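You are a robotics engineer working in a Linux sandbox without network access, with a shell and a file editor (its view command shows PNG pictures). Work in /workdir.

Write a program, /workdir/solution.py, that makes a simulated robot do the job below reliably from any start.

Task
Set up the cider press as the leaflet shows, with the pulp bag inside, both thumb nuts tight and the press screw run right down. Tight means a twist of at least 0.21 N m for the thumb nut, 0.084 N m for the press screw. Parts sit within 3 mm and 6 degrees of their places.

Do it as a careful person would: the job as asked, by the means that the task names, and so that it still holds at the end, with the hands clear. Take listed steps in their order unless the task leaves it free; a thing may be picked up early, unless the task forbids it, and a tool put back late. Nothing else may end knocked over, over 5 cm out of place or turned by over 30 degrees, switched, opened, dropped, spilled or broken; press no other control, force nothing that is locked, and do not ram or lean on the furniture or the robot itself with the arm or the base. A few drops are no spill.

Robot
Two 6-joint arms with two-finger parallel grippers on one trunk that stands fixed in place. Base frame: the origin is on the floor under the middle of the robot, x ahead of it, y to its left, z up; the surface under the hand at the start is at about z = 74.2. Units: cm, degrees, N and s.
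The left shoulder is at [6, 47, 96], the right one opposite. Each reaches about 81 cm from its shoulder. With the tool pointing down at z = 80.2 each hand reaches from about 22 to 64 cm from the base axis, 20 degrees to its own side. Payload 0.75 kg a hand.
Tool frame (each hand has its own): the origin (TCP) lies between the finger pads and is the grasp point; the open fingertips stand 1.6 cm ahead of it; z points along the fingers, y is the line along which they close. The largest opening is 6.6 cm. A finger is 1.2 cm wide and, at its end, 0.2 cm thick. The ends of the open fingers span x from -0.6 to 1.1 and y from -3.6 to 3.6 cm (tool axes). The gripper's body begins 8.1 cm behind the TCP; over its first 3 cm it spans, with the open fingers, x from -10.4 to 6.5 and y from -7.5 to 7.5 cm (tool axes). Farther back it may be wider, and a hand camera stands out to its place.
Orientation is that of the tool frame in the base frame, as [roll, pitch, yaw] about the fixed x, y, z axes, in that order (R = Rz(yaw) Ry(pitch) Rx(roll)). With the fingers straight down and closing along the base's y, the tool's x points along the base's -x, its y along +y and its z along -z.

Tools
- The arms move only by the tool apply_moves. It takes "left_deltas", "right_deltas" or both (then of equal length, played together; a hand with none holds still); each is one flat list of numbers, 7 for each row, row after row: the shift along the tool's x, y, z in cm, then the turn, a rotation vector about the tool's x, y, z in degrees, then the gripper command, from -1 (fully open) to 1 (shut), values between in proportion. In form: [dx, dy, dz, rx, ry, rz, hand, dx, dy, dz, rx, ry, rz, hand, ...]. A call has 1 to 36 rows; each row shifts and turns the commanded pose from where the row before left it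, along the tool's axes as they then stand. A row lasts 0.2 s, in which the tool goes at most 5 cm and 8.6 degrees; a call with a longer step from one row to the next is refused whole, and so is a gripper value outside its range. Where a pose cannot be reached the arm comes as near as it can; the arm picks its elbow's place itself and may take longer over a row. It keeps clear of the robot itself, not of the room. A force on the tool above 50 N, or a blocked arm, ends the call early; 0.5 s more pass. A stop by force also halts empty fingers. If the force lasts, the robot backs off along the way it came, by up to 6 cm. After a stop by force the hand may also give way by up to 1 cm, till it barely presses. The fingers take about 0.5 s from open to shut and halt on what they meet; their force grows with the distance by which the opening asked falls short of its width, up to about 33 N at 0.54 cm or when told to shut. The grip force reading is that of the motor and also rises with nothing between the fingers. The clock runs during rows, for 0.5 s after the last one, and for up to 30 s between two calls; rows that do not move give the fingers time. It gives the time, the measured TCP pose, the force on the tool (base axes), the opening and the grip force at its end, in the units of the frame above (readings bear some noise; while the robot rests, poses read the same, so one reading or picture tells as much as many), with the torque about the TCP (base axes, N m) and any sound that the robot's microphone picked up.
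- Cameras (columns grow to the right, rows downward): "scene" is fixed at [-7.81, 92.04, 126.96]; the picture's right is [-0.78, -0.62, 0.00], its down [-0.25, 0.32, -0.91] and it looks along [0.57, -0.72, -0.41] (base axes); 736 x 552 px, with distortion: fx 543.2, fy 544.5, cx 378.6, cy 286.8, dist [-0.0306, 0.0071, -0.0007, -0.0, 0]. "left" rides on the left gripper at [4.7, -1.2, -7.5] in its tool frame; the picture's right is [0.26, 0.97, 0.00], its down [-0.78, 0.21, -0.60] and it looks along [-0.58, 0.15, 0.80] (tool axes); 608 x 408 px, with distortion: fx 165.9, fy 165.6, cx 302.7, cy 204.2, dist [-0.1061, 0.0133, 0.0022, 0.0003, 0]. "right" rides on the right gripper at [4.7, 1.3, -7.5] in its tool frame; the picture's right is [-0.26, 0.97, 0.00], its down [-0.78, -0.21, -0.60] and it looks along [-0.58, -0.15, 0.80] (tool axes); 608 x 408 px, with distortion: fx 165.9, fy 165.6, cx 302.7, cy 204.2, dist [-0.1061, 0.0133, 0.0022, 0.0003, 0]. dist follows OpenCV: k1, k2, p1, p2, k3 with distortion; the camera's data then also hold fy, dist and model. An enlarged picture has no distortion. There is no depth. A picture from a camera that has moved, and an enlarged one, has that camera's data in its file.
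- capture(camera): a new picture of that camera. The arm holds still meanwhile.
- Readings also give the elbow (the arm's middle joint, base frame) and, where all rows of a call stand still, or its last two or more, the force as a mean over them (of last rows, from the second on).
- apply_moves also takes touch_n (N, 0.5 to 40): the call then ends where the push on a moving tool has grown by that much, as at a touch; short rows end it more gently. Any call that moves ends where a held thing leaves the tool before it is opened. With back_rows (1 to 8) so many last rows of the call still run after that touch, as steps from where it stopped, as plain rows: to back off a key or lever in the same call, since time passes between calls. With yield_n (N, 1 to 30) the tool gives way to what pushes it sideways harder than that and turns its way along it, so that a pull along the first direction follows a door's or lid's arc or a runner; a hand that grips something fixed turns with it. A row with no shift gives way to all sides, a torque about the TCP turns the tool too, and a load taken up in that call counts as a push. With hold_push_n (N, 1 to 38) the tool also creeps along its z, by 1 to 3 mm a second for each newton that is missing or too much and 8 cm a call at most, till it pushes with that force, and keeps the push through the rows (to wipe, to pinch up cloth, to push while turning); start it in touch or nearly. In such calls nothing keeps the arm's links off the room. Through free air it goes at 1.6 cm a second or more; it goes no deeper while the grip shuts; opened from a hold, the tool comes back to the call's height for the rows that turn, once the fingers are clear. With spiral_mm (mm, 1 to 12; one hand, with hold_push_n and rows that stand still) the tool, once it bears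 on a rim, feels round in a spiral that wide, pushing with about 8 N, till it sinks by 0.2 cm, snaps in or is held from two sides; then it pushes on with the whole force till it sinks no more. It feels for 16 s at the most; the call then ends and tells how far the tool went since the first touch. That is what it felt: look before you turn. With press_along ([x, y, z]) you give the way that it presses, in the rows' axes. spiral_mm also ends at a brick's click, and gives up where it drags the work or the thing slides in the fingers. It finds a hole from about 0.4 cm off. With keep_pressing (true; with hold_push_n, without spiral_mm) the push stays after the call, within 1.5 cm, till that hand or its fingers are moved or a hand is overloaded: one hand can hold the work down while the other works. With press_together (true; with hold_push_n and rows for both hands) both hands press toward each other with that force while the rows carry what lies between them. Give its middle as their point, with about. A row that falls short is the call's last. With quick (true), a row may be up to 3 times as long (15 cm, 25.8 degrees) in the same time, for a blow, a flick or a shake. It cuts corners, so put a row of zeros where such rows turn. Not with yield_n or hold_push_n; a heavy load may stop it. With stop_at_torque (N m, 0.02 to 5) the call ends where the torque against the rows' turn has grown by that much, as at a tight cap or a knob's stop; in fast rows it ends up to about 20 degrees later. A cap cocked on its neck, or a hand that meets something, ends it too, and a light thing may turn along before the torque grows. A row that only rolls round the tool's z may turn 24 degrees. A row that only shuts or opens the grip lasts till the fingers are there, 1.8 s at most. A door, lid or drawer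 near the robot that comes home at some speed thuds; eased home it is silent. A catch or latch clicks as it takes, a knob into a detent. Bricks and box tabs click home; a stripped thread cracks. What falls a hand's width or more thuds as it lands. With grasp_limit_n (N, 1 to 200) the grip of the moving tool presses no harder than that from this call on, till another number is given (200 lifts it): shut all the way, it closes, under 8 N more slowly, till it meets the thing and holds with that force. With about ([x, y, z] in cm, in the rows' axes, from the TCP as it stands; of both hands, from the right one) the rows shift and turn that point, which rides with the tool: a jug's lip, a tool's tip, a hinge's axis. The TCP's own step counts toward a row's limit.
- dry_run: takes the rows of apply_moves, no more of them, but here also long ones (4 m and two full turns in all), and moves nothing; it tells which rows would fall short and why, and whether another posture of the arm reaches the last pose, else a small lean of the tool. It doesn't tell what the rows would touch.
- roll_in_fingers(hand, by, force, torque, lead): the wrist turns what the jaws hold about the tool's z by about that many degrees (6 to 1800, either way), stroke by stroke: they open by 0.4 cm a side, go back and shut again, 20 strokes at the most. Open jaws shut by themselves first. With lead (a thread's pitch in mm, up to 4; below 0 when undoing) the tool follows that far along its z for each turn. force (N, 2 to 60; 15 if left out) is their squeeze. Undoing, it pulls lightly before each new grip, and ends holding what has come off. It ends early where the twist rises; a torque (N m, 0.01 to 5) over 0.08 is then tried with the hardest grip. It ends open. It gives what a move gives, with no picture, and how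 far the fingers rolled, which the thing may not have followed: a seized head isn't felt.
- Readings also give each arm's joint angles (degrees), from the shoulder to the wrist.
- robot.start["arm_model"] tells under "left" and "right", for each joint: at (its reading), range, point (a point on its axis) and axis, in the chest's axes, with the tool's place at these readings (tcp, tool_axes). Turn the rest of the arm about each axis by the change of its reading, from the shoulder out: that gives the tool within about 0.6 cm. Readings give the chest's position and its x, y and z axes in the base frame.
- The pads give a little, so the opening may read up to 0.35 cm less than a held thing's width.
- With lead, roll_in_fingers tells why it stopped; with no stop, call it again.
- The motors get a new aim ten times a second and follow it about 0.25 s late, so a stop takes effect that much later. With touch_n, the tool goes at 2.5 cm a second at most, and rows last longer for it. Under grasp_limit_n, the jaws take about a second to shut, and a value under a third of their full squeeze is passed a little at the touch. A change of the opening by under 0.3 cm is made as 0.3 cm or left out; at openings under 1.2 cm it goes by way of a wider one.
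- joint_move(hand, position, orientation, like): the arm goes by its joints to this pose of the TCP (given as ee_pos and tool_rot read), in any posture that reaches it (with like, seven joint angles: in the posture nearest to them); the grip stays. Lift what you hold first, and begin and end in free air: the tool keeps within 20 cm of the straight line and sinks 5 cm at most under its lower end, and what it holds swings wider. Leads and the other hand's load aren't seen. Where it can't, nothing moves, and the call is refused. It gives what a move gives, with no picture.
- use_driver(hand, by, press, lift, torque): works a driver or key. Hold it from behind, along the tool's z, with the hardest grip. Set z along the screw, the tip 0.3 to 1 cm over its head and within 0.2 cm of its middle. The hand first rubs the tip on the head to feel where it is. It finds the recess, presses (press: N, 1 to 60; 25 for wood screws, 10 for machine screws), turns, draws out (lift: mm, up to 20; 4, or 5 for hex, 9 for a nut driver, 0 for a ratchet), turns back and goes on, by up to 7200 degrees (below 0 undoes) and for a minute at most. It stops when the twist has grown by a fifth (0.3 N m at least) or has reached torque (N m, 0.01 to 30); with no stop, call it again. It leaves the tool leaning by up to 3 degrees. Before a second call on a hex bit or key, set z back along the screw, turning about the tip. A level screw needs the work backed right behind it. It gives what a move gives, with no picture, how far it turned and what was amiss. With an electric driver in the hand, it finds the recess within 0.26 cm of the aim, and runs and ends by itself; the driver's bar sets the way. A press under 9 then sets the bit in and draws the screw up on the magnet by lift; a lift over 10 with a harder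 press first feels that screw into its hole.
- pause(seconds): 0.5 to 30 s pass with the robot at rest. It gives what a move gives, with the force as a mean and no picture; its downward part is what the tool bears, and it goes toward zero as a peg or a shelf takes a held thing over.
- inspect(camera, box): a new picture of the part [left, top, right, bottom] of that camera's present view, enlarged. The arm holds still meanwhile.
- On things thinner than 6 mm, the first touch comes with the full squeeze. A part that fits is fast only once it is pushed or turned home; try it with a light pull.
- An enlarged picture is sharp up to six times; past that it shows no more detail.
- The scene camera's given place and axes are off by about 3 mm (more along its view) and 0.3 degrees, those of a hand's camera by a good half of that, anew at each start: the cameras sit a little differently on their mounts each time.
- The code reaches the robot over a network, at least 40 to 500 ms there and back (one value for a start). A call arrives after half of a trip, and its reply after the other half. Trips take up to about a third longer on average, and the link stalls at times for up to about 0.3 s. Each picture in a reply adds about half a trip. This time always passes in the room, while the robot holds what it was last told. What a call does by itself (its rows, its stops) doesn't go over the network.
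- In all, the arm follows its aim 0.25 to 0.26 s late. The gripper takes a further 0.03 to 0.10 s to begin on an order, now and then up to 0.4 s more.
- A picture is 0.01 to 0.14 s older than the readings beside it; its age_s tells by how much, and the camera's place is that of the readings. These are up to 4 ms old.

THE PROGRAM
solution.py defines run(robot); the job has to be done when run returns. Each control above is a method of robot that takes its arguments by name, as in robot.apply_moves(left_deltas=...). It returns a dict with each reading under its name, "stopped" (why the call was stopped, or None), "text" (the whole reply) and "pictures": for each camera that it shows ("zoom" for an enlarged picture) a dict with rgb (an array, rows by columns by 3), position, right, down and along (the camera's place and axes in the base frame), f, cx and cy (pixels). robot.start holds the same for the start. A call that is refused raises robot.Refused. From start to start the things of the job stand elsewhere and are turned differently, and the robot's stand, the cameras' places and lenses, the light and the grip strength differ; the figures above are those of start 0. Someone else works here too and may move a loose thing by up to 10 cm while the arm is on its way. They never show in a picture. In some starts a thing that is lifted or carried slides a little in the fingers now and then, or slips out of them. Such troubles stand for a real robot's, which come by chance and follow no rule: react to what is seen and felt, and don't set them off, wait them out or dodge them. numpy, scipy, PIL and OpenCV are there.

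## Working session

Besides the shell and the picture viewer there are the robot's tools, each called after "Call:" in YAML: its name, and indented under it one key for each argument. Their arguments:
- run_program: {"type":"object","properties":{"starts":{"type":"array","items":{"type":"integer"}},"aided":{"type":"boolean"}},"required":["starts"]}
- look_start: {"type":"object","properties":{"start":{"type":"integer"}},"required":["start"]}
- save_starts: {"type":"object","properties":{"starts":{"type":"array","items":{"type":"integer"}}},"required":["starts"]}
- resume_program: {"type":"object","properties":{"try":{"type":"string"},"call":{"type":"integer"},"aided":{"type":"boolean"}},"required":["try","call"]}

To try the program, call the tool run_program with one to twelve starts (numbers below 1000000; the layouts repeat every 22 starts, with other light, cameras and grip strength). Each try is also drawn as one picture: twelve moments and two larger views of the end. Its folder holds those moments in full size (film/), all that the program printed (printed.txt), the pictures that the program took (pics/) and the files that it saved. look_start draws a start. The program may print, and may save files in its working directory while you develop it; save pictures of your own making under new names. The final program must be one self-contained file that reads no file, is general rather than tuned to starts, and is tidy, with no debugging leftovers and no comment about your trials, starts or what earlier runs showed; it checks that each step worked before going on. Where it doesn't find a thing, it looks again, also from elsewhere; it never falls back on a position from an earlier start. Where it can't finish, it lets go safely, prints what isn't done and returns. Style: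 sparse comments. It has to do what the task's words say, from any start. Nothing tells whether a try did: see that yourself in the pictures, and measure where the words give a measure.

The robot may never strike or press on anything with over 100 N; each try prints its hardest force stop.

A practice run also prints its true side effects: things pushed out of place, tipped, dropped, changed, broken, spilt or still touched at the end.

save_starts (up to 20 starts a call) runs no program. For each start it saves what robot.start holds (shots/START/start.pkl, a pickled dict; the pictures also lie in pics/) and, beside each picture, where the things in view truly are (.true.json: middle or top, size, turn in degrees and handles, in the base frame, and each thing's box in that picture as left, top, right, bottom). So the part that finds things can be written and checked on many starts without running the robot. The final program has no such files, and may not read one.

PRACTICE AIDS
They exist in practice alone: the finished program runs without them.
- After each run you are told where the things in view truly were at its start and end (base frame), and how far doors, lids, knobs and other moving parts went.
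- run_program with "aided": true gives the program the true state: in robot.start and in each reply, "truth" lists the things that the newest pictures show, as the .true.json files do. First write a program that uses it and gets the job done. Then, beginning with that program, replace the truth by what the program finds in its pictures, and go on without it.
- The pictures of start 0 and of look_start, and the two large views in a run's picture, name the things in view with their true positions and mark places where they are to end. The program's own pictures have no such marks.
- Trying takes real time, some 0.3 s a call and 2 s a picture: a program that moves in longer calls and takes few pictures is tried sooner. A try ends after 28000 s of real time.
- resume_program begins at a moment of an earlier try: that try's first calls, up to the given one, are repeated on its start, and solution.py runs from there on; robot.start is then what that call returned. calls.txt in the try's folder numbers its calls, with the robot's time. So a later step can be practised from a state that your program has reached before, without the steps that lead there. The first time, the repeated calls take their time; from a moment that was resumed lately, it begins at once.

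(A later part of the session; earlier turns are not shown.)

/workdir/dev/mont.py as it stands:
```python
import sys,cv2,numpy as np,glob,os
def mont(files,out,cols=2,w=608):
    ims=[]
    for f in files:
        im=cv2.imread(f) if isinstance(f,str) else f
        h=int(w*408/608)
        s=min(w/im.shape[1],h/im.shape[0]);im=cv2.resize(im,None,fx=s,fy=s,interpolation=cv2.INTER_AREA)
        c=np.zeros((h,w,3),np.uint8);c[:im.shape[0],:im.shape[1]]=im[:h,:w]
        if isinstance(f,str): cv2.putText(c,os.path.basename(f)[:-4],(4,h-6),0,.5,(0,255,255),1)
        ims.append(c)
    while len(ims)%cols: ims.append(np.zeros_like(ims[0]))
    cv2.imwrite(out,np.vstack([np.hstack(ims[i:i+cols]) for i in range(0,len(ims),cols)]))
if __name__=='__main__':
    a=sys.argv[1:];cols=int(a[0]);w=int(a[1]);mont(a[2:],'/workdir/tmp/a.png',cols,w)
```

View /workdir/tmp/a.png

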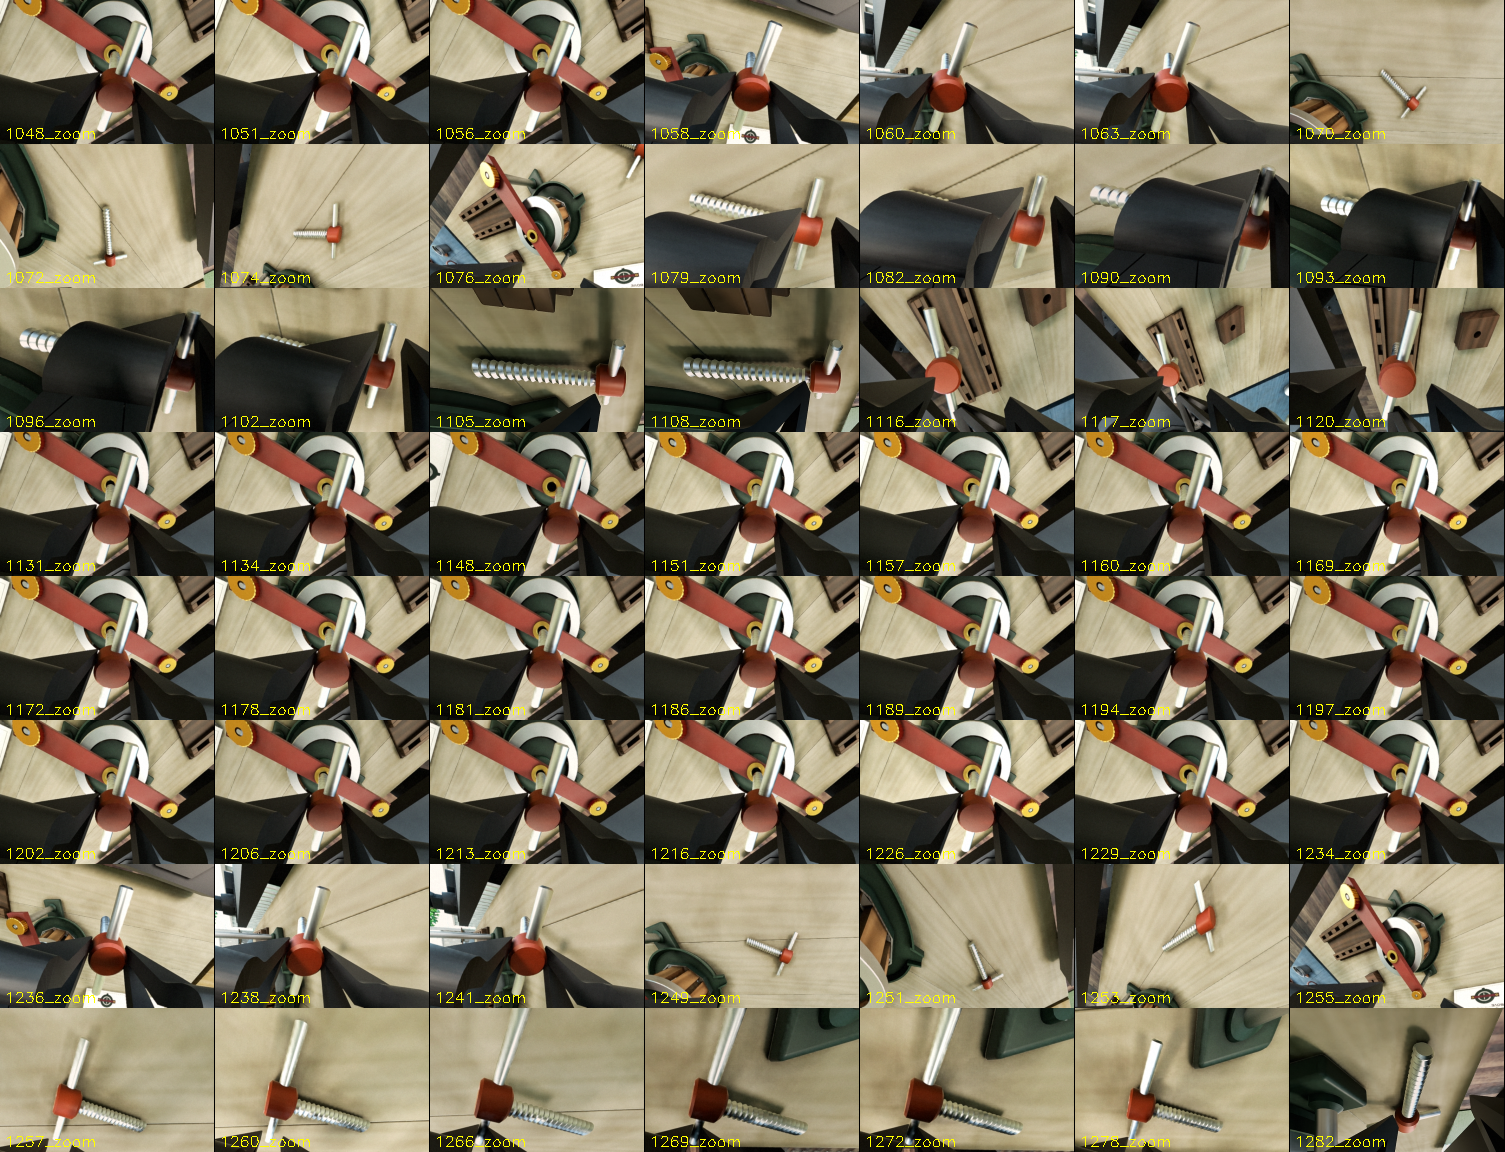

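```bash
cd /workdir; for r in runs/02[3-6]_*; do echo "== $r $(grep -m1 -o 'scale [0-9.]*' $r/log.txt)"; grep -h -A0 'lower screw\|seated screw\| rim .*\[' $r/log.txt | sed -n '/lower screw/,$p' | cut -c1-150 | head -7; done 2>/dev/null | head -120
```

```text
== runs/023_start0 
#1035 t1715 lower screw 0 0.031512020054663026 0.6 [-0.03  0.18  0.    0.81  0.6   0.14] [ 7.1 -5.  -1.2]
#1035 t1715 seated screw 0.031512020054663026 [-0.03  0.18  0.    0.81  0.6   0.14] [ 7.1 -5.  -1.2]
== runs/023_start1 
#1074 t1918 lower screw 0 0.03624296983907982 0.6 [-0.05  0.08  0.    0.4   0.24 -0.12] [-0.5 -0.7 11. ]
#1074 t1918 seated screw 0.03624296983907982 [-0.05  0.08  0.    0.4   0.24 -0.12] [-0.5 -0.7 11. ]
== runs/023_start10 
#1130 t2254 lower screw 0 0.31541004696718744 0.6 [-0.07  0.09  0.    0.59  0.21 -0.  ] [ 1.7 -0.5 11.1]
--
#1134 t2261 rim 0.32442744877400287 [ 1.  -1.9 11.3]
--
#1148 t2284 lower screw 1 -0.0786047526431588 0.6 [-0.02  0.06 -0.    0.23  0.27 -0.12] [ 2.9 -3.3 -0.9]
#1148 t2284 seated screw -0.0786047526431588 [-0.02  0.06 -0.    0.23  0.27 -0.12] [ 2.9 -3.3 -0.9]
== runs/023_start33 
#1021 t1732 lower screw 0 0.4783413922197184 0.6 [ 0.01 -0.06  0.    0.76  0.47  0.15] [ 3.5 -1.5  4.6]
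--
#1025 t1739 rim 0.464300153943185 [ 0.4 -1.6 13.4]
--
#1033 t1749 lower screw 1 0.42241591500483366 0.6 [-0.06  0.13  0.    1.02  0.55 -0.07] [ 0.8 -2.2 11.6]
--
#1042 t1760 lower screw 2 0.39788049981451934 0.6 [-0.23  0.08  0.    0.96  0.31  0.11] [-1.3 -0.7 12. ]
== runs/023_start4 
#1141 t1827 lower screw 0 0.1553862462648823 0.6 [-0.02  0.1   0.    0.81  0.52  0.08] [ 4.2 -5.2  3.9]
--
#1145 t1833 rim 0.7770263322579041 [ 2.6 -1.6  6.6]
--
#1154 t1843 lower screw 1 0.10291009645662541 0.6 [-0.07  0.12  0.    0.3   0.33 -0.05] [ 0.8 -0.5 11.8]
#1154 t1843 seated screw 0.10291009645662541 [-0.07  0.12  0.    0.3   0.33 -0.05] [ 0.8 -0.5 11.8]
== runs/023_start6 
#878 t1686 lower screw 0 -0.11519745357712452 0.6 [ 0.03 -0.01  0.   -0.06  0.06 -0.05] [-0.1 -0.1  8.6]
#878 t1686 seated screw -0.11519745357712452 [ 0.03 -0.01  0.   -0.06  0.06 -0.05] [-0.1 -0.1  8.6]
== runs/023_start7 
== runs/023_start8 
== runs/024_start10 
== runs/025_start44 
#1063 t2031 lower screw 0 0.057206937036824 0 [-0.16 -0.08  0.02 -0.11  0.39 -0.13] [-2.4 -0.6 -0.2]
#1063 t2031 seated screw 0.057206937036824 [-0.16 -0.08  0.02 -0.11  0.39 -0.13] [-2.4 -0.6 -0.2]
--
#1106 t2114 lower screw 0 -0.0519658579771658 0.6 [-0.1  -0.06  0.    0.06  0.34  0.01] [ 1.4 -0.3  4.2]
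#1106 t2114 seated screw -0.0519658579771658 [-0.1  -0.06  0.    0.06  0.34  0.01] [ 1.4 -0.3  4.2]
== runs/025_start46 
== runs/025_start47 
#1159 t2275 lower screw 0 -0.001357613771787669 0.6 [0.05 0.08 0.   0.72 0.27 0.01] [ 4.6 -6.1  3.5]
#1159 t2275 seated screw -0.001357613771787669 [0.05 0.08 0.   0.72 0.27 0.01] [ 4.6 -6.1  3.5]
== runs/025_start49 
#1017 t1859 lower screw 0 -0.07604105986324328 0.6 [ 0.07  0.1  -0.    0.13  0.19 -0.11] [ 3.7 -3.9  0.1]
#1017 t1859 seated screw -0.07604105986324328 [ 0.07  0.1  -0.    0.13  0.19 -0.11] [ 3.7 -3.9  0.1]
== runs/025_start51 
== runs/025_start53 
#1058 t2291 lower screw 0 0.28383445032247323 0 [-0.4   0.19  0.02  0.04  0.38  0.32] [-3.1 -2.9  3.2]
#1058 t2291 seated screw 0.28383445032247323 [-0.4   0.19  0.02  0.04  0.38  0.32] [-3.1 -2.9  3.2]
== runs/025_start54 
== runs/025_start55 
#1050 t1891 lower screw 0 0.3161691820971271 0.6 [0.01 0.06 0.   0.71 0.62 0.23] [ 4.2 -4.5  3.2]
--
#1054 t1897 rim 0.5655878346180572 [-0.5  0.3 14.4]
--
#1067 t1914 lower screw 1 0.25107983093089103 0.6 [-0.04  0.09  0.    0.75  0.74  0.05] [-0.1  0.9 12.9]
#1067 t1914 seated screw 0.25107983093089103 [-0.04  0.09  0.    0.75  0.74  0.05] [-0.1  0.9 12.9]
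== runs/026_start66 
#966 t1754 lower screw 0 -0.1286008898473483 0 [ 0.06  0.08 -0.01  0.15 -0.19  0.06] [-1.1 -0.2  0.1]
#966 t1754 seated screw -0.1286008898473483 [ 0.06  0.08 -0.01  0.15 -0.19  0.06] [-1.1 -0.2  0.1]
--
#1005 t1832 lower screw 0 -0.19505968371153415 0.6 [-0.03 -0.02  0.   -0.4  -0.14  0.16] [-0.7  0.4 10.2]
#1005 t1832 seated screw -0.19505968371153415 [-0.03 -0.02  0.   -0.4  -0.14  0.16] [-0.7  0.4 10.2]
== runs/026_start67 
#942 t1674 lower screw 0 0.16614770045028138 0.6 [-0.06 -0.1  -0.    0.43  0.35 -0.15] [ 3.4 -3.2  1.9]
--
#946 t1681 rim 0.47494681401232697 [-0.1 -0.9 12.6]
--
#954 t1692 lower screw 1 0.14021713187841556 0.6 [-0.04 -0.1   0.    0.35  0.41  0.06] [ 3.  -2.5  2.6]
#954 t1692 seated screw 0.14021713187841556 [-0.04 -0.1   0.    0.35  0.41  0.06] [ 3.  -2.5  2.6]
== runs/026_start68 
#1073 t1782 lower screw 0 0.24472335283145696 0.6 [0.07 0.07 0.   0.6  0.59 0.3 ] [ 0.3  0.2 12.2]
--
#1077 t1788 rim 0.558164270328021 [ 1.2 -1.  13.2]
--
#1087 t1800 lower screw 1 0.30843737093832146 0.6 [0.05 0.02 0.   0.12 0.53 0.06] [ 2.6 -2.   3.8]
--
#1100 t1815 lower screw 2 0.3219319235581821 0.6 [0.04 0.06 0.   0.26 0.05 0.27] [0.3 0.5 3.4]
== runs/026_start69 
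#968 t1746 lower screw 0 -0.1351674075279874 0.6 [ 0.1  -0.02 -0.   -0.2  -0.25  0.14] [ 1.2 -2.5  2. ]
#968 t1746 seated screw -0.1351674075279874 [ 0.1  -0.02 -0.   -0.2  -0.25  0.14] [ 1.2 -2.5  2. ]
== runs/026_start74 
#1062 t2124 lower screw 0 -0.10993337181396612 0 [ 0.   -0.    0.01  0.29  0.03  0.22] [-4.3 -0.4  6.8]
#1062 t2124 seated screw -0.10993337181396612 [ 0.   -0.    0.01  0.29  0.03  0.22] [-4.3 -0.4  6.8]
--
#1099 t2201 lower screw 0 0.10715854400989144 0.6 [-0.08 -0.    0.    0.48  0.1  -0.19] [ 1.4 -0.5  6.3]
#1099 t2201 seated screw 0.10715854400989144 [-0.08 -0.    0.    0.48  0.1  -0.19] [ 1.4 -0.5  6.3]
== runs/026_start75 
== runs/026_start76 
#1042 t2139 lower screw 0 0.20809204190224762 0.6 [ 0.   -0.02 -0.    0.2   0.38  0.14] [ 1.3 -0.4  2.4]
--
#1046 t2147 rim 0.559048445656245 [-0.2  0.   8.3]
--
#1056 t2161 lower screw 1 0.20358674074925887 0.6 [-0.   -0.04  0.    0.45  0.64 -0.01] [ 2.5 -2.5  3.8]
#1056 t2161 seated screw 0.20358674074925887 [-0.   -0.04  0.    0.45  0.64 -0.01] [ 2.5 -2.5  3.8]
== runs/026_start77 
#1018 t1792 lower screw 0 0.3596800475295794 0.6 [ 0.03  0.05  0.    0.49  0.35 -0.1 ] [ 1.1 -1.3  4.4]
--
#1022 t1799 rim 0.36129416624277155 [ 1.6 -2.   3.6]
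--
#1031 t1810 lower screw 1 0.13472653680358349 0.6 [ 0.06 -0.09  0.    0.29  0.5   0.06] [-0.7  1.6 13.2]
--
#1043 t1825 lower screw 2 0.13618031761026828 0.6 [-0.05 -0.02 -0.   -0.04  0.07  0.23] [-3.2  2.7 11.8]
```

```bash
cd /workdir && cat src/d_parts.py; cat dev/build.py; ls dev
```

```text
# ---------------------------------------------------------------- the kit, for a beam 26 cm long

POST, POST_TOP, STUD_TOP, RING, RING_TOP, POCKET_FLOOR = 11.11, 16.0, 18.72, 5.327, 4.76, 2.62
STAVE_LENGTH, HOOP_HEIGHT, PLATE_HEIGHT, BEAM_HEIGHT, NUT_HEIGHT, SCREW_LENGTH = 11.55, 1.86, 2.77, 1.5, 1.35, 9.6
POCKETS = [frame(rz(108 + 36 * k), RING * bearing(18 + 36 * k)) for k in range(10)]
SLOTS = [shift(5.4 * (k // 2 - 2), 3.84 * (-1) ** k, 1.0) for k in range(10)]


def base_solids():
    def wall(z0, z1, material, mouths=(), **kw):
        inner = Prism(circle(4.704, 10)[:, :2], z0 - 1, z1 + 1, DARK, traced=False)
        return Prism(circle(6.515, 10)[:, :2], z0, z1, material, holes=[inner, *mouths], **kw)

    throat = RING_TOP - 0.22
    funnel = [(a * (1.293 + e), b * (0.517 + e), throat + e) for a in (-1, 1) for b in (-1, 1) for e in (-0.01, 0.24)]
    top = wall(throat, RING_TOP, SHINY, [Hull(funnel, SHINY, T=T, traced=False) for T in POCKETS])
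    top.lines = top.lines[:10] + Prism(circle(4.704, 10)[:, :2], 0, RING_TOP, DARK).lines[:10]
    top.lines += [at(T, line) for T in POCKETS for line in block(1.293, 0.517, 0, throat, HOLE).lines[:4]]
    solids = [top, wall(2, throat, DARK, traced=False),
              Rod(9.293, 3.87, 3.97, DARK, holes=[Rod(9.04, 0, 9, DARK, traced=False)]),
              Rod(9.1, 1.9, 3.87, DARK, holes=[Rod(8.9, 2.3, 9, DARK, traced=False)], traced=False),
              Rod(8.0, 0, 2, DARK, traced=False), block(13.0, 2.257, 0, 1.66, DARK)]
    for side in (-1, 1):
        T = shift(side * POST)
        solids += [Rod(0.677, 2.4, POST_TOP, STEEL, T=T), Rod(0.389, POST_TOP, STUD_TOP, STEEL, T=T),
                   Rod(1.1, 1.66, 2.4, DARK, T=T, traced=False),
                   block(1.3, 1.2, 2.1, 3.8, UNKNOWN, T=shift(y=side * 10.2), traced=False)]
    return solids


def stave_solids():
    shaft, core = block(1.252, 0.482, 0.22, STAVE_LENGTH - 0.22, WOOD), block(1.13, 0.355, 0, STAVE_LENGTH, WOOD)
    stave = Hull(np.r_[shaft.points, core.points], WOOD, creases=True)
    stave.lines = shaft.lines + core.lines[:8]
    return [stave]


def rack_solids():
    return [block(13.45, 6.0, 0, 1.03, RACK)] + [block(13.45, 1.22, 1.03, 2.6, RACK, T=shift(y=y)) for y in (-3.84, 3.84)]


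def hoop_solids():
    flange = HOOP_HEIGHT - 0.23
    eye = [Rod(4.85, -9, 9, STEEL, traced=False), Rod(4.85, flange - 0.001, HOOP_HEIGHT + 0.001, STEEL)]
    return [Rod(6.45, flange, HOOP_HEIGHT, STEEL, holes=eye),
            Rod(6.45, 0, flange, STEEL, holes=[Rod(6.2, -1, 9, HOLE, traced=False)])]


def bag_solids():
    return [Rod(4.24, 0.4, 8.65, CLOTH), Rod(3.97, 8.65, 9.6, CLOTH), Rod(0.92, 10.25, 10.72, RED),
            Rod(0.78, 9.6, 11.6, CLOTH, traced=False), Rod(1.1, 11.6, 11.87, CLOTH)]


def plate_solids():
    return [Rod(4.63, 0, 0.77, DARK, creases=True), Rod(2.2, 0.77, 2.6, DARK, creases=True),
            Rod(2.03, 2.6, PLATE_HEIGHT, DARK, creases=True)]


def beam_solids():
    holes = [Rod(0.455, -0.001, BEAM_HEIGHT + 0.001, HOLE, T=shift(x)) for x in (-POST, POST)]
    bore = [Rod(0.72, BEAM_HEIGHT, 1.64, HOLE), Rod(0.92, 1.64, 1.841, BRASS, traced=False)]
    return [block(13.0, 1.459, 0, BEAM_HEIGHT, RED, holes=holes, creases=True),
            Rod(1.33, BEAM_HEIGHT, 1.84, BRASS, holes=bore)]


def nut_solids():
    return [Rod(1.355, 1.25, NUT_HEIGHT, BRASS, holes=[Rod(0.414, 1.249, NUT_HEIGHT + 0.001, HOLE)], creases=True),
            Rod(1.42, 0.1, 1.25, BRASS, holes=[Rod(0.414, 0, 2, HOLE, traced=False)])]


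def screw_solids():
    return [Rod(1.34, -1.01, 1.01, RED, creases=True), Rod(1.155, -1.2, 1.2, RED, creases=True),
            Rod(0.6, -SCREW_LENGTH, -1.2, STEEL), Rod(0.385, -4.27, 4.27, STEEL, T=frame(turn([0, 90, 0])))]


def holder_solids():
    return [block(3.21, 3.21, 0, 3.73, RACK, holes=[Rod(0.71, 3.6, 3.731, HOLE)])]


def finger_solids(opening):
    return [Hull((FINGER + [0, opening / 2, 0]) * [1, side, 1], UNKNOWN, traced=False) for side in (1, -1)]


def body_solids():
    far = [(-10.4, -9.6), (-11.6, -12.5), (-7.7, -14.5), (-6.35, -11.4), (-2, -12), (-2, -15)]
    near = [(6.5, -8.5), (5.5, -6.9), (3, -8.5), (3, -11)]
    cameras = [Hull([(x, y, z) for x, z in corners for y in (-2.6, 2.6)], UNKNOWN) for corners in (far, near)]
    return [block(3, 7.5, -11, -7.95, UNKNOWN), block(3, 4, -22, -11, UNKNOWN)] + cameras


def cloud(solids, spacing=1.0):
    """Points spread through the solids, their corners among them."""
    points = []
    for solid in solids:
        P = at(solid.T, solid.points)
        i, j = np.triu_indices(len(P), 1)
        points += [P] + [P[i] + (P[j] - P[i]) * t for t in np.arange(1, 12) / 12]
    P = np.concatenate(points)
    return P[np.unique(np.c_[np.round(P / spacing), P[:, 1] < 0], axis=0, return_index=True)[1]]


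def skin(solids, count):
    """Points spread over the surface of the solids, with its normals and materials there."""
    def depths(P):
        return np.array([solid.distance(P) for solid in solids])

    corners = cloud(solids)
    P = np.random.default_rng(0).uniform(corners.min(0) - 0.2, corners.max(0) + 0.2, (80000, 3))
    P = P[np.abs(depths(P).min(0) + 0.03) < 0.03]
    N = np.transpose([depths(P + 1e-4 * e).min(0) - depths(P).min(0) for e in np.eye(3)]) * 1e4
    picks = vq(kmeans2(np.c_[P, 2 * N], np.c_[P, 2 * N][:count], minit="matrix")[0], np.c_[P, 2 * N])[0]
    return P[picks], N[picks], [solids[k].material for k in depths(P[picks]).argmin(0)]


def lying(x, y=0, spin=0, height=0.0):
    return frame(turn([x, y, 0]) @ rz(spin), height * UP)


# The ways in which a part may rest on the table, the usual one first.
RESTS = {"stave": [lying(90, height=0.48), lying(0, 90, height=1.25), lying(0)],
         "hoop": [lying(0), lying(180, height=HOOP_HEIGHT)],
         "bag": [lying(0), lying(90, height=4.24)],
         "plate": [lying(0), lying(90, height=4.63), lying(180, height=PLATE_HEIGHT)],
         "beam": [lying(0), lying(90, height=1.46), lying(180, height=1.84)],
         "nut": [lying(0), lying(90, height=1.42)],
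         "screw": [lying(85, height=1.34)]}
FINGER = np.array([(x, y, z) for xs, ys, z in (((-0.45, 0.9), (0.04, 0.3), 1.65), ((-2.6, 2.9), (0.6, 2.4), -4.6),
                                               ((-2.8, 2.9), (0.7, 2.6), -5.6), ((-2, 2.1), (0.8, 2.8), -8))
                   for x in xs for y in ys])
BODY, OPEN_FINGERS = body_solids(), finger_solids(3)
FINGER_CLOUD, BODY_CLOUD = cloud(finger_solids(0)[:1]), cloud(BODY, 1.5)
import sys, re; sys.path.insert(0,'/workdir/dev')
from dbg import source
s=source()
if len(sys.argv)>1: s+=open('/workdir/dev/harness.py').read()+'\n'+open(sys.argv[1]).read()
else:
    s=''.join(l for l in s.splitlines(True) if not re.match(r'\s*(if .*: )?log\(',l)).replace('for count in range','for _ in range')
    assert not re.search(r'(?<![.\w])log\(',s)
open('/workdir/solution.py','w').write(s); compile(s,'solution.py','exec')
__pycache__
basefit.py
build.py
dbg.py
dims.py
ed.py
fake.py
harness.py
holdeval.py
holdset.py
idv.py
kin.py
kit.sh
lg.sh
m_a.py
m_b.py
m_f.py
m_step.py
m_survey.py
m_x.py
mkdrops.py
mont.py
off.py
phys.py
rec.py
rec.sh
reg.py
regall.sh
regset.txt
resume.txt
rp.py
seat.py
st.py
sv.py
vis0.py
```

```bash
cd /workdir && for r in runs/02[0-6]_*; do echo -n "$(basename $r): "; grep -h 'lower nut .* 0.6 \| rim .*\[\|lower screw .* 0.6 \|regrip' $r/log.txt | sed '/lower screw/,$d' | awk '{if($3=="lower") printf "%s:%.2f ", $5,$6; else printf "%s=%.2f ", $3,$4}'; echo; done 2>/dev/null | grep -v ': $'; grep -h 'stroke\|height\|tight at' runs/026_start69/log.txt | cut -c1-170
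```

```text
021_start0: 0:0.18 rim=0.85 1:0.22 0:0.04 
021_start11: 0:0.41 rim=0.90 1:0.34 0:0.31 rim=0.47 1:0.18 
021_start3: 0:0.17 rim=0.79 1:0.17 0:0.27 rim=0.85 1:0.27 
021_start5: 0:0.25 rim=0.80 1:0.26 0:0.33 rim=0.92 1:0.30 
021_start9: 0:-0.06 0:0.16 rim=0.85 1:0.14 0:0.07 
022_start1: 0:0.26 rim=0.79 1:0.25 0:0.13 
022_start2: 0:0.25 rim=0.67 1:0.18 0:0.43 rim=0.90 1:0.41 
022_start5: 0:0.27 rim=0.85 1:0.30 
022_start9: 0:0.20 rim=0.90 1:0.12 0:0.05 
023_start0: 0:0.65 rim=0.84 1:0.15 0:0.03 
023_start1: 0:0.35 rim=0.88 1:0.34 0:0.16 rim=0.61 1:0.13 
023_start10: 0:0.44 rim=0.82 1:0.40 0:0.25 rim=0.49 1:0.14 
023_start33: 0:0.32 rim=0.87 1:0.29 0:0.26 rim=0.44 1:-0.02 
023_start4: 0:0.38 rim=0.89 1:0.31 0:0.36 rim=0.74 1:0.38 
023_start6: 0:0.14 0:0.02 
023_start8: 0:0.26 rim=0.82 1:0.26 0:0.23 rim=0.80 1:0.15 
025_start44: 0:0.18 rim=0.83 1:0.22 
025_start47: 0:0.13 0:0.14 
025_start49: 0:0.28 rim=0.86 1:0.30 
025_start53: 0:0.10 regrip=3.30 0:0.07 
025_start54: 0:0.36 rim=0.87 1:0.40 
025_start55: 0:0.31 rim=0.86 1:0.26 
026_start66: 0:0.04 0:-0.08 0:0.08 
026_start67: 0:0.17 rim=0.73 1:0.21 0:0.14 
026_start68: 0:0.42 rim=0.76 1:0.47 regrip=8.00 0:0.33 rim=0.81 1:0.21 regrip=6.03 
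026_start69: 0:0.16 rim=0.81 1:0.18 0:0.16 rim=0.77 1:0.10 
026_start74: 0:0.41 rim=0.96 1:0.35 0:0.27 rim=0.83 1:0.29 
026_start75: 0:0.03 0:0.02 
026_start76: 0:0.14 0:0.43 rim=0.92 1:0.40 0:0.31 rim=0.79 1:0.25 
026_start77: 0:0.36 rim=0.87 1:0.40 0:0.20 rim=0.46 1:0.13 regrip=13.41 
#739 t1320 stroke nut 0 False True 154.14526068709446 0.032814844937240475 2.91 [ 1.7 -1.7  1.3] [28.4  -0.76 95.56]
#743 t1327 height [11.11 -0.   18.2 ] 0.026796002905318642
#749 t1340 stroke nut 1 False True 154.4031383758487 0.021607853861877167 2.9 [ 0.8 -3.1  0.5] [28.45 -0.73 95.29]
#753 t1346 height [11.11  0.   18.13] 0.024137206102604423
#758 t1359 stroke nut 2 False True 154.06309743331414 0.039555017015912596 2.83 [-0.1 -1.8 -0.7] [28.51 -0.82 95.31]
#762 t1365 height [11.11  0.01 18.  ] 0.022736880702003547
#767 t1378 stroke nut 3 False True 154.73843693021746 0.028967574620698155 2.83 [ 1.5 -2.1  8.1] [28.54 -0.82 94.99]
#771 t1385 height [11.1   0.02 17.9 ] 0.018994875800577814
#777 t1399 stroke nut 4 False False 154.35467744975472 0.03483928965760861 2.83 [-0.3 -1.1 -0.3] [28.41 -0.78 94.94]
#781 t1406 height [11.1   0.01 17.81] 0.022005369780758753
#786 t1418 stroke nut 5 False False 154.51425307796828 0.06267656194337722 2.83 [-0.1  1.   6.1] [28.43 -0.77 94.67]
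#790 t1425 height [11.11  0.01 17.69] 0.017801978290324164
#798 t1441 stroke nut 6 False False 154.41437087888553 0.03447390651372181 2.83 [ 0.4 -2.4 -0.7] [28.22 -0.61 94.8 ]
#802 t1448 height [11.11  0.02 17.61] 0.013220109720314427
#807 t1456 stroke nut 7 True False -69.33857335495321 -0.26550037662458387 2.85 [ 0.7 -0.2  2.1] [28.37 -0.65 94.62]
#819 t1468 tight at 0.12677372564208866
#856 t1535 stroke nut 0 False True 154.32357744388042 0.0811639584178818 2.9 [-3.5  2.7  3.8] [41.15 18.28 95.43]
#860 t1542 height [-11.1    0.01  18.13] 0.01250358016169803
#865 t1554 stroke nut 1 False True 154.3981510065786 0.02098244370483854 2.88 [-0.6  2.1  1.6] [41.16 18.28 95.12]
#869 t1561 height [-11.1   -0.    17.99] 0.0175636242306323
#874 t1573 stroke nut 2 False True 154.08471350958655 0.013091009282919274 2.85 [ 0.2 -0.7 -0.4] [41.25 18.28 95.04]
#878 t1579 height [-11.1    0.    17.85] 0.015173971096915966
#884 t1593 stroke nut 3 False False 154.1827011408951 0.04768854362244807 2.83 [-2.4  2.4  1.7] [41.14 18.27 94.97]
#888 t1600 height [-11.09  -0.01  17.72] 0.024860915432363483
#893 t1611 stroke nut 4 False False 154.8405355541865 0.017023678266924795 2.83 [ 0.6 -0.4  4.6] [41.22 18.3  94.78]
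#897 t1618 height [-11.09  -0.    17.62] 0.01757881516865904
#902 t1631 stroke nut 5 False False 154.36217855145586 0.04936165012283141 2.83 [-1.3  2.1  3.9] [41.14 18.29 94.69]
#906 t1637 height [-11.09  -0.    17.48] 0.014993301205555025
#911 t1649 stroke nut 6 False False 154.5660273311564 -0.002913263607352824 2.83 [-0.3  0.5  5.5] [41.14 18.33 94.76]
#915 t1656 height [-11.1   -0.    17.37] 0.022483100660835437
#921 t1666 stroke nut 7 True False -86.5218327752039 -0.38379985251347376 2.86 [0.5 0.6 3. ] [41.18 18.32 94.71]
#931 t1676 tight at -0.1773062170443005
#969 t1752 stroke screw 0 False True 154.42571662755063 0.05185550176255735 2.7 [ -0.3  -0.6 -16.6] [ 34.54   8.96 102.64]
#973 t1757 height [-0.02 -0.04 26.24] 0.021703295797888725
#978 t1767 stroke screw 1 False True 154.30473171142305 0.030464837546258807 2.71 [ 2.5 -4.2  0.6] [ 34.59   8.92 102.38]
#982 t1772 height [-0.02 -0.03 26.01] 0.024391458779323808
#990 t1786 stroke screw 2 False False 155.01094303382936 0.001598664161293846 2.7 [-0.6 -1.2  4.7] [ 34.7    8.87 102.02]
#994 t1791 height [-0.02 -0.03 25.74] 0.020233563862253157
#999 t1801 stroke screw 3 False False 154.2497593611578 0.08308828757237147 2.7 [-1.   0.1 -5.8] [ 34.58   8.95 101.95]
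#1003 t1806 height [-0.03 -0.03 25.51] 0.014722368762935801
#1008 t1817 stroke screw 4 False False 154.6255231969477 0.04928090456647844 2.7 [ 2.3 -2.7  1.7] [ 34.61   8.92 101.64]
#1012 t1822 height [-0.02 -0.03 25.28] 0.022542758404371428
#1017 t1833 stroke screw 5 False False 154.5150139466918 0.03432325919069187 2.71 [ 4.5 -4.8 -1.3] [ 34.64   8.91 101.21]
#1021 t1838 height [-0.03 -0.03 25.05] 0.01582201247639344
#1028 t1850 stroke screw 6 True False 114.53629425999486 -0.13912809049275354 2.7 [-0.5  0.2  1. ] [ 34.58   8.88 101.32]
#1041 t1863 tight at 0.0214970296365955
```

```bash
cd /workdir && cat dev/harness.py; cat src/e_belief.py
```

```text
# ================================================================ DEV HARNESS
import sys, os, pickle, time, io
sys.path.insert(0, '/workdir/dev')
import dbg
cv2.setNumThreads(1)
np.set_printoptions(precision=2, suppress=True, linewidth=200)
class _P(pickle.Pickler):
    def persistent_id(s, o):
        if isinstance(o, type) and globals().get(o.__name__) is o and o.__module__ == View.__module__: return ('c', o.__name__)
        if isinstance(o, Rec) or getattr(o, 'is_robot', False) is True: return ('r', '')
class _U(pickle.Unpickler):
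    robot = None
    def persistent_load(s, p): return globals()[p[1]] if p[0] == 'c' else s.robot
def dump(o, path):
    with open(path, 'wb') as f: _P(f).dump(o)
def load(path, robot=None):
    u = _U(open(path, 'rb')); u.robot = robot; return u.load()
_vi = View.__init__
def _vinit(s, picture): _vi(s, picture); s.pic = picture
def _vset(s, st): _vinit(s, st[0]); s.__dict__.update(st[1])
View.__init__ = _vinit; View.__setstate__ = _vset
View.__getstate__ = lambda s: (s.pic, {k: v for k, v in s.__dict__.items() if k not in ('pic', 'rgb', 'smooth', 'gx', 'gy', 'maps')})
class Rec:
    n = 0; t = 0; truth = None; stage = ''
    def __init__(s, robot): s.r = robot; s.start = robot.start; s.Refused = robot.Refused; s.log = open('replies.txt', 'w'); s.t0 = time.time()
    def __getattr__(s, name):
        def f(**k):
            Rec.n += 1
            try: r = getattr(s.r, name)(**k)
            except s.Refused as e: print('REFUSED', Rec.n, name, e); raise
            Rec.t = r.get('time', Rec.t); Rec.truth = r.get('truth', Rec.truth); Rec.last = r
            notes = [l for l in r['text'].split('\n') if l and not l.startswith(('stops so far', 'time', 'left_', 'right_', 'chest', 'left joints', 'right joints', 'truth', 'picture', 'Picture'))] if name not in ('capture', 'inspect') else []
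            if notes: log('  !', name, ' | '.join(notes)[:400])
            return r
        return f
_logf = None
def log(*a):
    global _logf
    if _logf is None: _logf = open('log.txt', 'w') if os.getcwd().startswith('/workdir/runs') else sys.stdout
    if a[0] == 'tight way': a = (*a, why2(sys._getframe(1).f_locals))
    if a[0] == 'MISHAP':
        import traceback
        a = ('MISHAP', repr(a[1]), '>'.join('%s:%d' % (x.name, x.lineno) for x in traceback.extract_tb(a[1].__traceback__)[1:]), why(a[1]))
        if SAVE: dump(sys._getframe(1).f_locals['self'], 'mh_%04d.pkl' % Rec.n)
    print('#%d t%.0f' % (Rec.n, Rec.t), *a, file=_logf, flush=True)
_obs = Belief.observe; _depth = [0]; SAVE = os.getcwd().startswith('/workdir/runs'); _k = [0]
def _observe(s, arm, view, parts, *a, **k):
    if _depth[0] or not parts: return _obs(s, arm, view, parts, *a, **k)
    _k[0] += 1; tag = 'ob/%04d_%03d' % (Rec.n, _k[0])
    if SAVE: os.makedirs('ob', exist_ok=True); dump((s, arm, view, parts, a, k), tag + '.pkl')
    pre = {p: inv(arm.pose()) @ p.pose() for p in parts}; R = arm.pose()[:3, :3]
    _depth[0] += 1
    try: r = _obs(s, arm, view, parts, *a, **k)
    finally: _depth[0] -= 1
    def d(p):
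        g = gap(pre[p], inv(arm.pose()) @ p.pose()); return np.r_[R @ g[:3], R @ g[3:]]
    log('  ob', _k[0], arm.side[0], 'f%d' % view.f[0], *['%s %.2f %s%s' % (p.name, r[p], d(p), terr(p)) for p in parts])
    if SAVE:
        im = dbg.overlay(view, s.trace(arm, view, parts).values(), 1.5)
        cv2.putText(im, ' '.join('%s %.2f' % (p.name, r[p]) for p in parts), (4, 18), 0, .6, (0, 0, 255), 2); cv2.imwrite(tag + '.jpg', im)
    return r
Belief.observe = _observe
_fol = Arm.follow; MOVES = []
def _follow(s, path, free=True, **o):
    q0, c0, w0 = s.q.copy(), s.command.copy(), s.way.copy()
    plan = DROPS.get(Rec.stage)
    if plan and s.load() and s.grip == 1 and free and norm(gap(s.pose(), s.pose(path[-1]))[:3]) > 2.9:
        plan[0] -= 1
        if plan[0] <= 0:
            _fol(s, path[:max(1, int(len(path) * (1 + plan.pop(0))))]); part = s.load()[0]
            log('INJECT', part.name, part.body().mean(0) - s.belief.table * UP)
            s.fingers(min(s.held + 2, 6.6)); s.fingers(0); return 'still held'
    r = _fol(s, path, free, **o)
    e = gap(s.pose(path[-1]), s.pose())
    log('mv', s.side[0], len(path), s.pose()[:3, 3], 'err', e[:3], 'dq', path[-1] - q0, 'qerr', s.q - path[-1], 'F', s.force.round(0), r or '')
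    if SAVE:
        with open('moves.pkl', 'ab') as f: pickle.dump(dict(side=s.side, q0=q0, c0=c0, w0=w0, path=np.array(path), q=s.q, way=s.way, play=s.play, free=free, F=s.force), f)
    return r
Arm.follow = _follow
def terr(p):
    P = np.concatenate([at(s.T, s.points) for s in p.solids]); c = p.point(*(P.min(0) + P.max(0)) / 2); ts = tru(p.name)
    if not ts: return ''
    t = min(ts, key=lambda t: norm(t[0] - c)); m = t[0]
    if p.name == 'base': m = m + 0.79 * p.belief.scale * bearing(t[1] + 90)
    return ' TE%s tilt %s/%.0f' % (c - m, t[2], angle(p.pose()[:3, 2], UP)) if norm(m - c) < 12 else ''
def tru(name):
    return [(np.array(t['centre']), t['yaw'], t['tilt']) for t in Rec.truth or [] if name in t['name']]
NAMES = ['cal', 'kit', 'tow'] + ['s%d' % k for k in range(10)] + ['hoop', 'bag', 'plate', 'beam', 'nut0', 'nut1', 'screw', 'end']
SKIP, LAST, DROPS = (), 'end', {}
def _identify(s, arm, part, sights, middle, hints=(), _g=Bench.identify):
    if SAVE: dump((s, arm, part, sights, middle, hints, Rec.truth), 'id_%04d_%s.pkl' % (Rec.n, part.name))
    r = _g(s, arm, part, sights, middle, hints); log('found', part.name, part.known and terr(part)); return r
Bench.identify = _identify
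def _survey(s, _g=Bench.survey):
    r = _g(s)
    if SAVE and s.surveys > 1: dump((s, r, Rec.truth), 'sv_%04d.pkl' % Rec.n)
    return r
Bench.survey = _survey
def _trial(s, arm, part, T, sights, _t=Bench.trial):
    _depth[0] += 1
    try: r = _t(s, arm, part, T, sights)
    finally: _depth[0] -= 1
    log('     trial', terr(part)); return r
Bench.trial = _trial
def run(robot):
    fresh = robot.start['time'] < 0.01; robot = Rec(robot); first = 0
    if fresh: J = Job(robot)
    else:
        f, *rest = open('/workdir/dev/resume.txt').read().split(); J = load(f, robot); J.__class__ = Job
        _, n, stage = os.path.basename(f)[:-4].split('_'); Rec.n = int(n)
        first = NAMES.index(rest[0]) if rest else NAMES.index(stage) + 1
        if 'PATCH' in globals(): PATCH(J)
    for name, step in list(zip(NAMES, J.steps()))[first:NAMES.index(LAST) + 1]:
        if name in SKIP: continue
        Rec.stage = name
        ok = J.persist(*step[1:], **({'tries': TRIES} if 'TRIES' in globals() else {}))
        log('STAGE', name, ok, 'cpu %.0f' % time.process_time()); dump(J, 'cp_%04d_%s.pkl' % (Rec.n, name if ok else 'fail'))
        if not ok:
            print('FAILED', name)
            if not DROPS or name in NAMES[:3] or not J.persist(J.free_hands, tries=1): break
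def why(e):
    tb = e.__traceback__
    while tb.tb_next: tb = tb.tb_next
    L = tb.tb_frame.f_locals
    return why2(L) if tb.tb_frame.f_code.co_name == 'travel' else ''
def why2(L):
    J, arm = L['self'], L['arm']
    def who(T):
        P = at(T, arm.shape()); c = min([(t.distance(P), getattr(t, 'name', 'arm')) for t in J.belief.parts + [J.other(arm)] if getattr(t, 'known', 1) and getattr(t, 'parent', 0) is not arm], key=lambda c: c[0])
        return '%s %s %.1f/%.1f room %.0f' % (T[:3, 3].round(0), c[1], c[0], J.clearance(arm, T), arm.spare(T))
    s = 'best %.1f\n start %s %s\n end %s %s' % (L['best'][0], who(L['ends'][0][0]), arm.q.round(0), who(L['T']), arm.joints_for(L['T']).round(0))
    if L['best'][1]: s += '\n mid ' + who(min(map(arm.pose, L['best'][1]), key=lambda T: J.clearance(arm, T))) + ' minroom %.0f' % min(map(arm.room, L['best'][1]))
    return s.replace('\n', ';')


# ---------------------------------------------------------------- what is known

def twists(R, p):
    """Twists about the origin for shifts along the columns of R and turns about them through p."""
    return np.block([[R, np.cross(p, R.T).T * RAD], [np.zeros((3, 3)), R]])


class Belief:
    """A Kalman filter over the arms' errors, the table's height, the kit's scale and the parts' poses."""

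    def __init__(self, table):
        self.x, self.P = np.array([table, 1.0]), np.diag([0.8, 0.04]) ** 2
        self.parts, self.arms = [], []

    table = property(lambda self: self.x[0])
    scale = property(lambda self: self.x[1])
    known = property(lambda self: [part for part in self.parts if part.known and getattr(part.parent, "known", True)])

    def grow(self, sigma):
        slot = slice(len(self.x), len(self.x) + len(sigma))
        self.x, self.P = np.pad(self.x, (0, len(sigma))), np.pad(self.P, (0, len(sigma)))
        self.fade(slot, 0, sigma)
        return slot

    def fade(self, slot, keep, sigma):
        self.x[slot] *= keep
        self.P[slot] *= keep
        self.P[:, slot] *= keep
        self.P[slot, slot] += np.diag(np.square(sigma)) * (1 - keep ** 2)

    def placed(self, arm):
        others = [other for other in self.arms if other is not arm]
        return ([(part.solids, part.pose(), self.scale) for part in self.known]
                + [(arm.jaws() + BODY[:1], arm.pose(), 1)] + [(other.jaws() + BODY, other.pose(), 1) for other in others])

    def trace(self, arm, view, parts):
        view.T = arm.camera()
        placed = self.placed(arm)
        traces = {part: Trace(view, placed, self.known.index(part)) for part in parts}
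        return {part: trace for part, trace in traces.items() if len(trace) >= 8}

    def slopes(self, arm, part, trace):
        """The trace's pixels, their slopes in a shift, a turn and the scale, and those seven's in the state."""
        T = part.pose()
        P = at(T, trace.p * self.scale)
        uv, J = trace.view.slopes(P)
        middle = P.mean(0)
        spin = np.cross((P - middle)[:, None], J) * RAD
        growth = J @ (P - T[:3, 3])[:, :, None] / self.scale
        G = twists(np.eye(3), -middle) @ (part.twist() - arm.camera_twist())
        return uv, np.concatenate([J, spin, growth], 2), np.r_[G, np.eye(1, len(self.x), 1)]

    def solve(self, prior, terms):
        G = np.concatenate([G for G, _, _ in terms])
        H = block_diag(*[H for _, H, _ in terms])
        b = np.concatenate([b for _, _, b in terms])
        gain = self.P @ G.T @ np.linalg.inv(np.eye(len(G)) + H @ G @ self.P @ G.T)
        self.x = prior + gain @ (b + H @ G @ (self.x - prior))
        return self.P - gain @ H @ G @ self.P

    def align(self, arm, traces, prior):
        """Shifts each part bodily onto its edges; gives the pixels that its points may still be off."""
        terms, left = [], 1.0
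        for part, trace in traces.items():
            _, J, G = self.slopes(arm, part, trace)
            C, mean = G @ self.P @ G.T, J.mean(0)
            rest = np.sqrt(np.einsum("nij,jk,nik->", J - mean, C, J - mean) / len(J) / 2)
            found = trace.best_shift(mean @ C @ mean.T, int(np.clip(0.7 * rest, 1, 6)))
            terms.append((G, mean.T @ mean, mean.T @ found))
            left = max(left, rest)
        self.solve(prior, terms)
        return min(left, 8)

    def term(self, arm, part, trace, sigma):
        uv, J, G = self.slopes(arm, part, trace)
        miss, merit = trace.misses(uv, sigma)
        A = np.einsum("ni,nij->nj", trace.normal, J)
        _, line, count = np.unique(trace.line, return_inverse=True, return_counts=True)
        noise = 0.3 ** 2 + (0.012 * trace.view.f[0] / trace.far) ** 2
        weight = merit / noise / (1 + count[line] / 4)
        H, b = A.T @ (A * weight[:, None]), A.T @ (miss * weight)
        sight = unit(at(part.pose(), trace.p.mean(0)) - trace.view.T[:3, 3])
        floor = block_diag(0.02 ** 2 * np.eye(3) + 0.12 ** 2 * np.outer(sight, sight), 0.25 ** 2 * np.eye(3), 0.002 ** 2)
        limit = np.linalg.inv(np.eye(7) + H @ floor)
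        return G, limit @ H, limit @ b

    def observe(self, arm, view, parts, needed=0.4):
        """Fits the parts to the picture; gives for each the share of its edges that were found."""
        prior, shares = self.x.copy(), dict.fromkeys(parts, 0.0)
        traces = self.trace(arm, view, parts)
        if not traces:
            return shares
        fine = 0.7 + 0.025 * view.f[0] / min(trace.far.mean() for trace in traces.values())
        rough = max(self.align(arm, traces, prior), 1.5 * fine)
        for sigmas in ([rough] * 2 + [np.sqrt(rough * fine)] * 3, [1.3 * fine] * 2 + [fine] * 2):
            traces = self.trace(arm, view, parts)
            for trace in traces.values():
                trace.search(int(2.5 * sigmas[0]) + 2)
            for sigma in sigmas if traces else ():
                view.T = arm.camera()
                P = self.solve(prior, [self.term(arm, part, trace, sigma) for part, trace in traces.items()])
        view.T = arm.camera()
        for part, trace in traces.items():
            shares[part] = trace.share(view.project(at(part.pose(), trace.p * self.scale)), fine)
        found = [part for part in traces if shares[part] >= needed]
        if found and len(found) == len(traces):
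            self.P = (P + P.T) / 2
            return shares
        self.x = prior
        return {**shares, **self.observe(arm, view, found, needed)}

    def closeness(self, arm, view, part):
        """How exactly the part's outline lies on edges."""
        for trace in self.trace(arm, view, [part]).values():
            trace.search(6)
            return trace.misses(trace.uv, 1.2)[1].mean()
        return 0.0

    def best_fit(self, arm, view, parts, slot, guesses, enough=0.85):
        """Fits the parts from several changes to the slot, or to its last angle, and keeps the best fit of the first."""
        x, P = self.x, self.P
        best = (0, dict.fromkeys(parts, 0.0), x, P)
        for guess in guesses:
            self.x, self.P = x.copy(), P.copy()
            self.x[slot][-np.size(guess):] += guess
            shares = self.observe(arm, view, parts)
            rating = shares[parts[0]] + 3 * self.closeness(arm, view, parts[0]) if shares[parts[0]] >= 0.4 else 0
            if rating > best[0] or not np.any(guess):
                best = (rating, shares, self.x, self.P)
            if best[1][parts[0]] > enough:
                break
        _, shares, self.x, self.P = best
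        return shares


class Part:
    """A thing whose pose is held against its parent: a hand, another part or, for None, the table."""

    def __init__(self, belief, name, solids, level=0.0, period=0, two_ended=False, heavy=False):
        self.belief, self.name, self.solids = belief, name, solids
        self.level, self.period, self.two_ended, self.heavy = level, period, two_ended, heavy
        self.points = cloud(solids)
        self.slot = belief.grow(np.zeros(6))
        self.parent, self.start, self.known = None, np.eye(4), False
        belief.parts.append(self)

    def put(self, parent, T, sigma):
        self.parent, self.start, self.known = parent, T, True
        self.belief.fade(self.slot, 0, np.zeros(6))
        self.doubt(sigma)

    def doubt(self, sigma):
        """Widens the pose's spread; in a hand, the part turns about the fingers."""
        A = twists(np.eye(3), -self.start[:3, 3] * (self.parent in self.belief.arms))
        self.belief.P[self.slot, self.slot] += A @ np.diag(np.square(sigma)) @ A.T

    def rests(self):
        return [self.sized(rest) for rest in RESTS.get(self.name, [np.eye(4)])]

    def resting(self, T):
        return any(np.allclose(T[2], rest[2], atol=0.01) for rest in self.rests())

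    def likes(self, step=0):
        """Turns that leave the part looking the same, or turns about its axis by this step."""
        ends = [np.eye(4)] + [self.sized(lying(180, height=self.level))] * self.two_ended
        return [end @ frame(rz(a)) for end in ends for a in range(0, 360, step or self.period or 20)]

    def relabel(self, like):
        self.start = self.local() @ like
        self.belief.x[self.slot] = 0

    def local(self):
        return nudge(self.start, self.belief.x[self.slot])

    def ground(self):
        return shift(z=self.belief.table) if self.parent is None else self.parent.pose()

    def pose(self):
        return self.ground() @ self.local()

    def twist(self):
        if self.parent is None:
            J = np.zeros((6, len(self.belief.x)))
            J[2, 0] = 1
        else:
            J = self.parent.twist()
        J[:, self.slot] = twists(self.ground()[:3, :3], self.pose()[:3, 3])
        return J

    def sized(self, T):
        return frame(T[:3, :3], T[:3, 3] * self.belief.scale)

    def point(self, x=0.0, y=0.0, z=0.0):
        return at(self.pose(), np.array([x, y, z]) * self.belief.scale)

    def body(self, T=None):
        return at(self.pose() if T is None else T, self.points * self.belief.scale)

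    def distance(self, P, T=None):
        local = at(inv(self.pose() if T is None else T), P) / self.belief.scale
        box = np.maximum(local - self.points.max(0), self.points.min(0) - local).max(1)
        near = local[box < 5]
        return self.belief.scale * (min(solid.distance(near).min() for solid in self.solids) if len(near) else box.min())
```

```bash
cd /workdir && P=runs/027_start13/pics; python3 dev/mont.py 7 215 $(ls $P | grep png | sort -n | awk -F_ '$1>=1278{print "'$P'/"$0}' | head -56)
```

```text
(no output)
```

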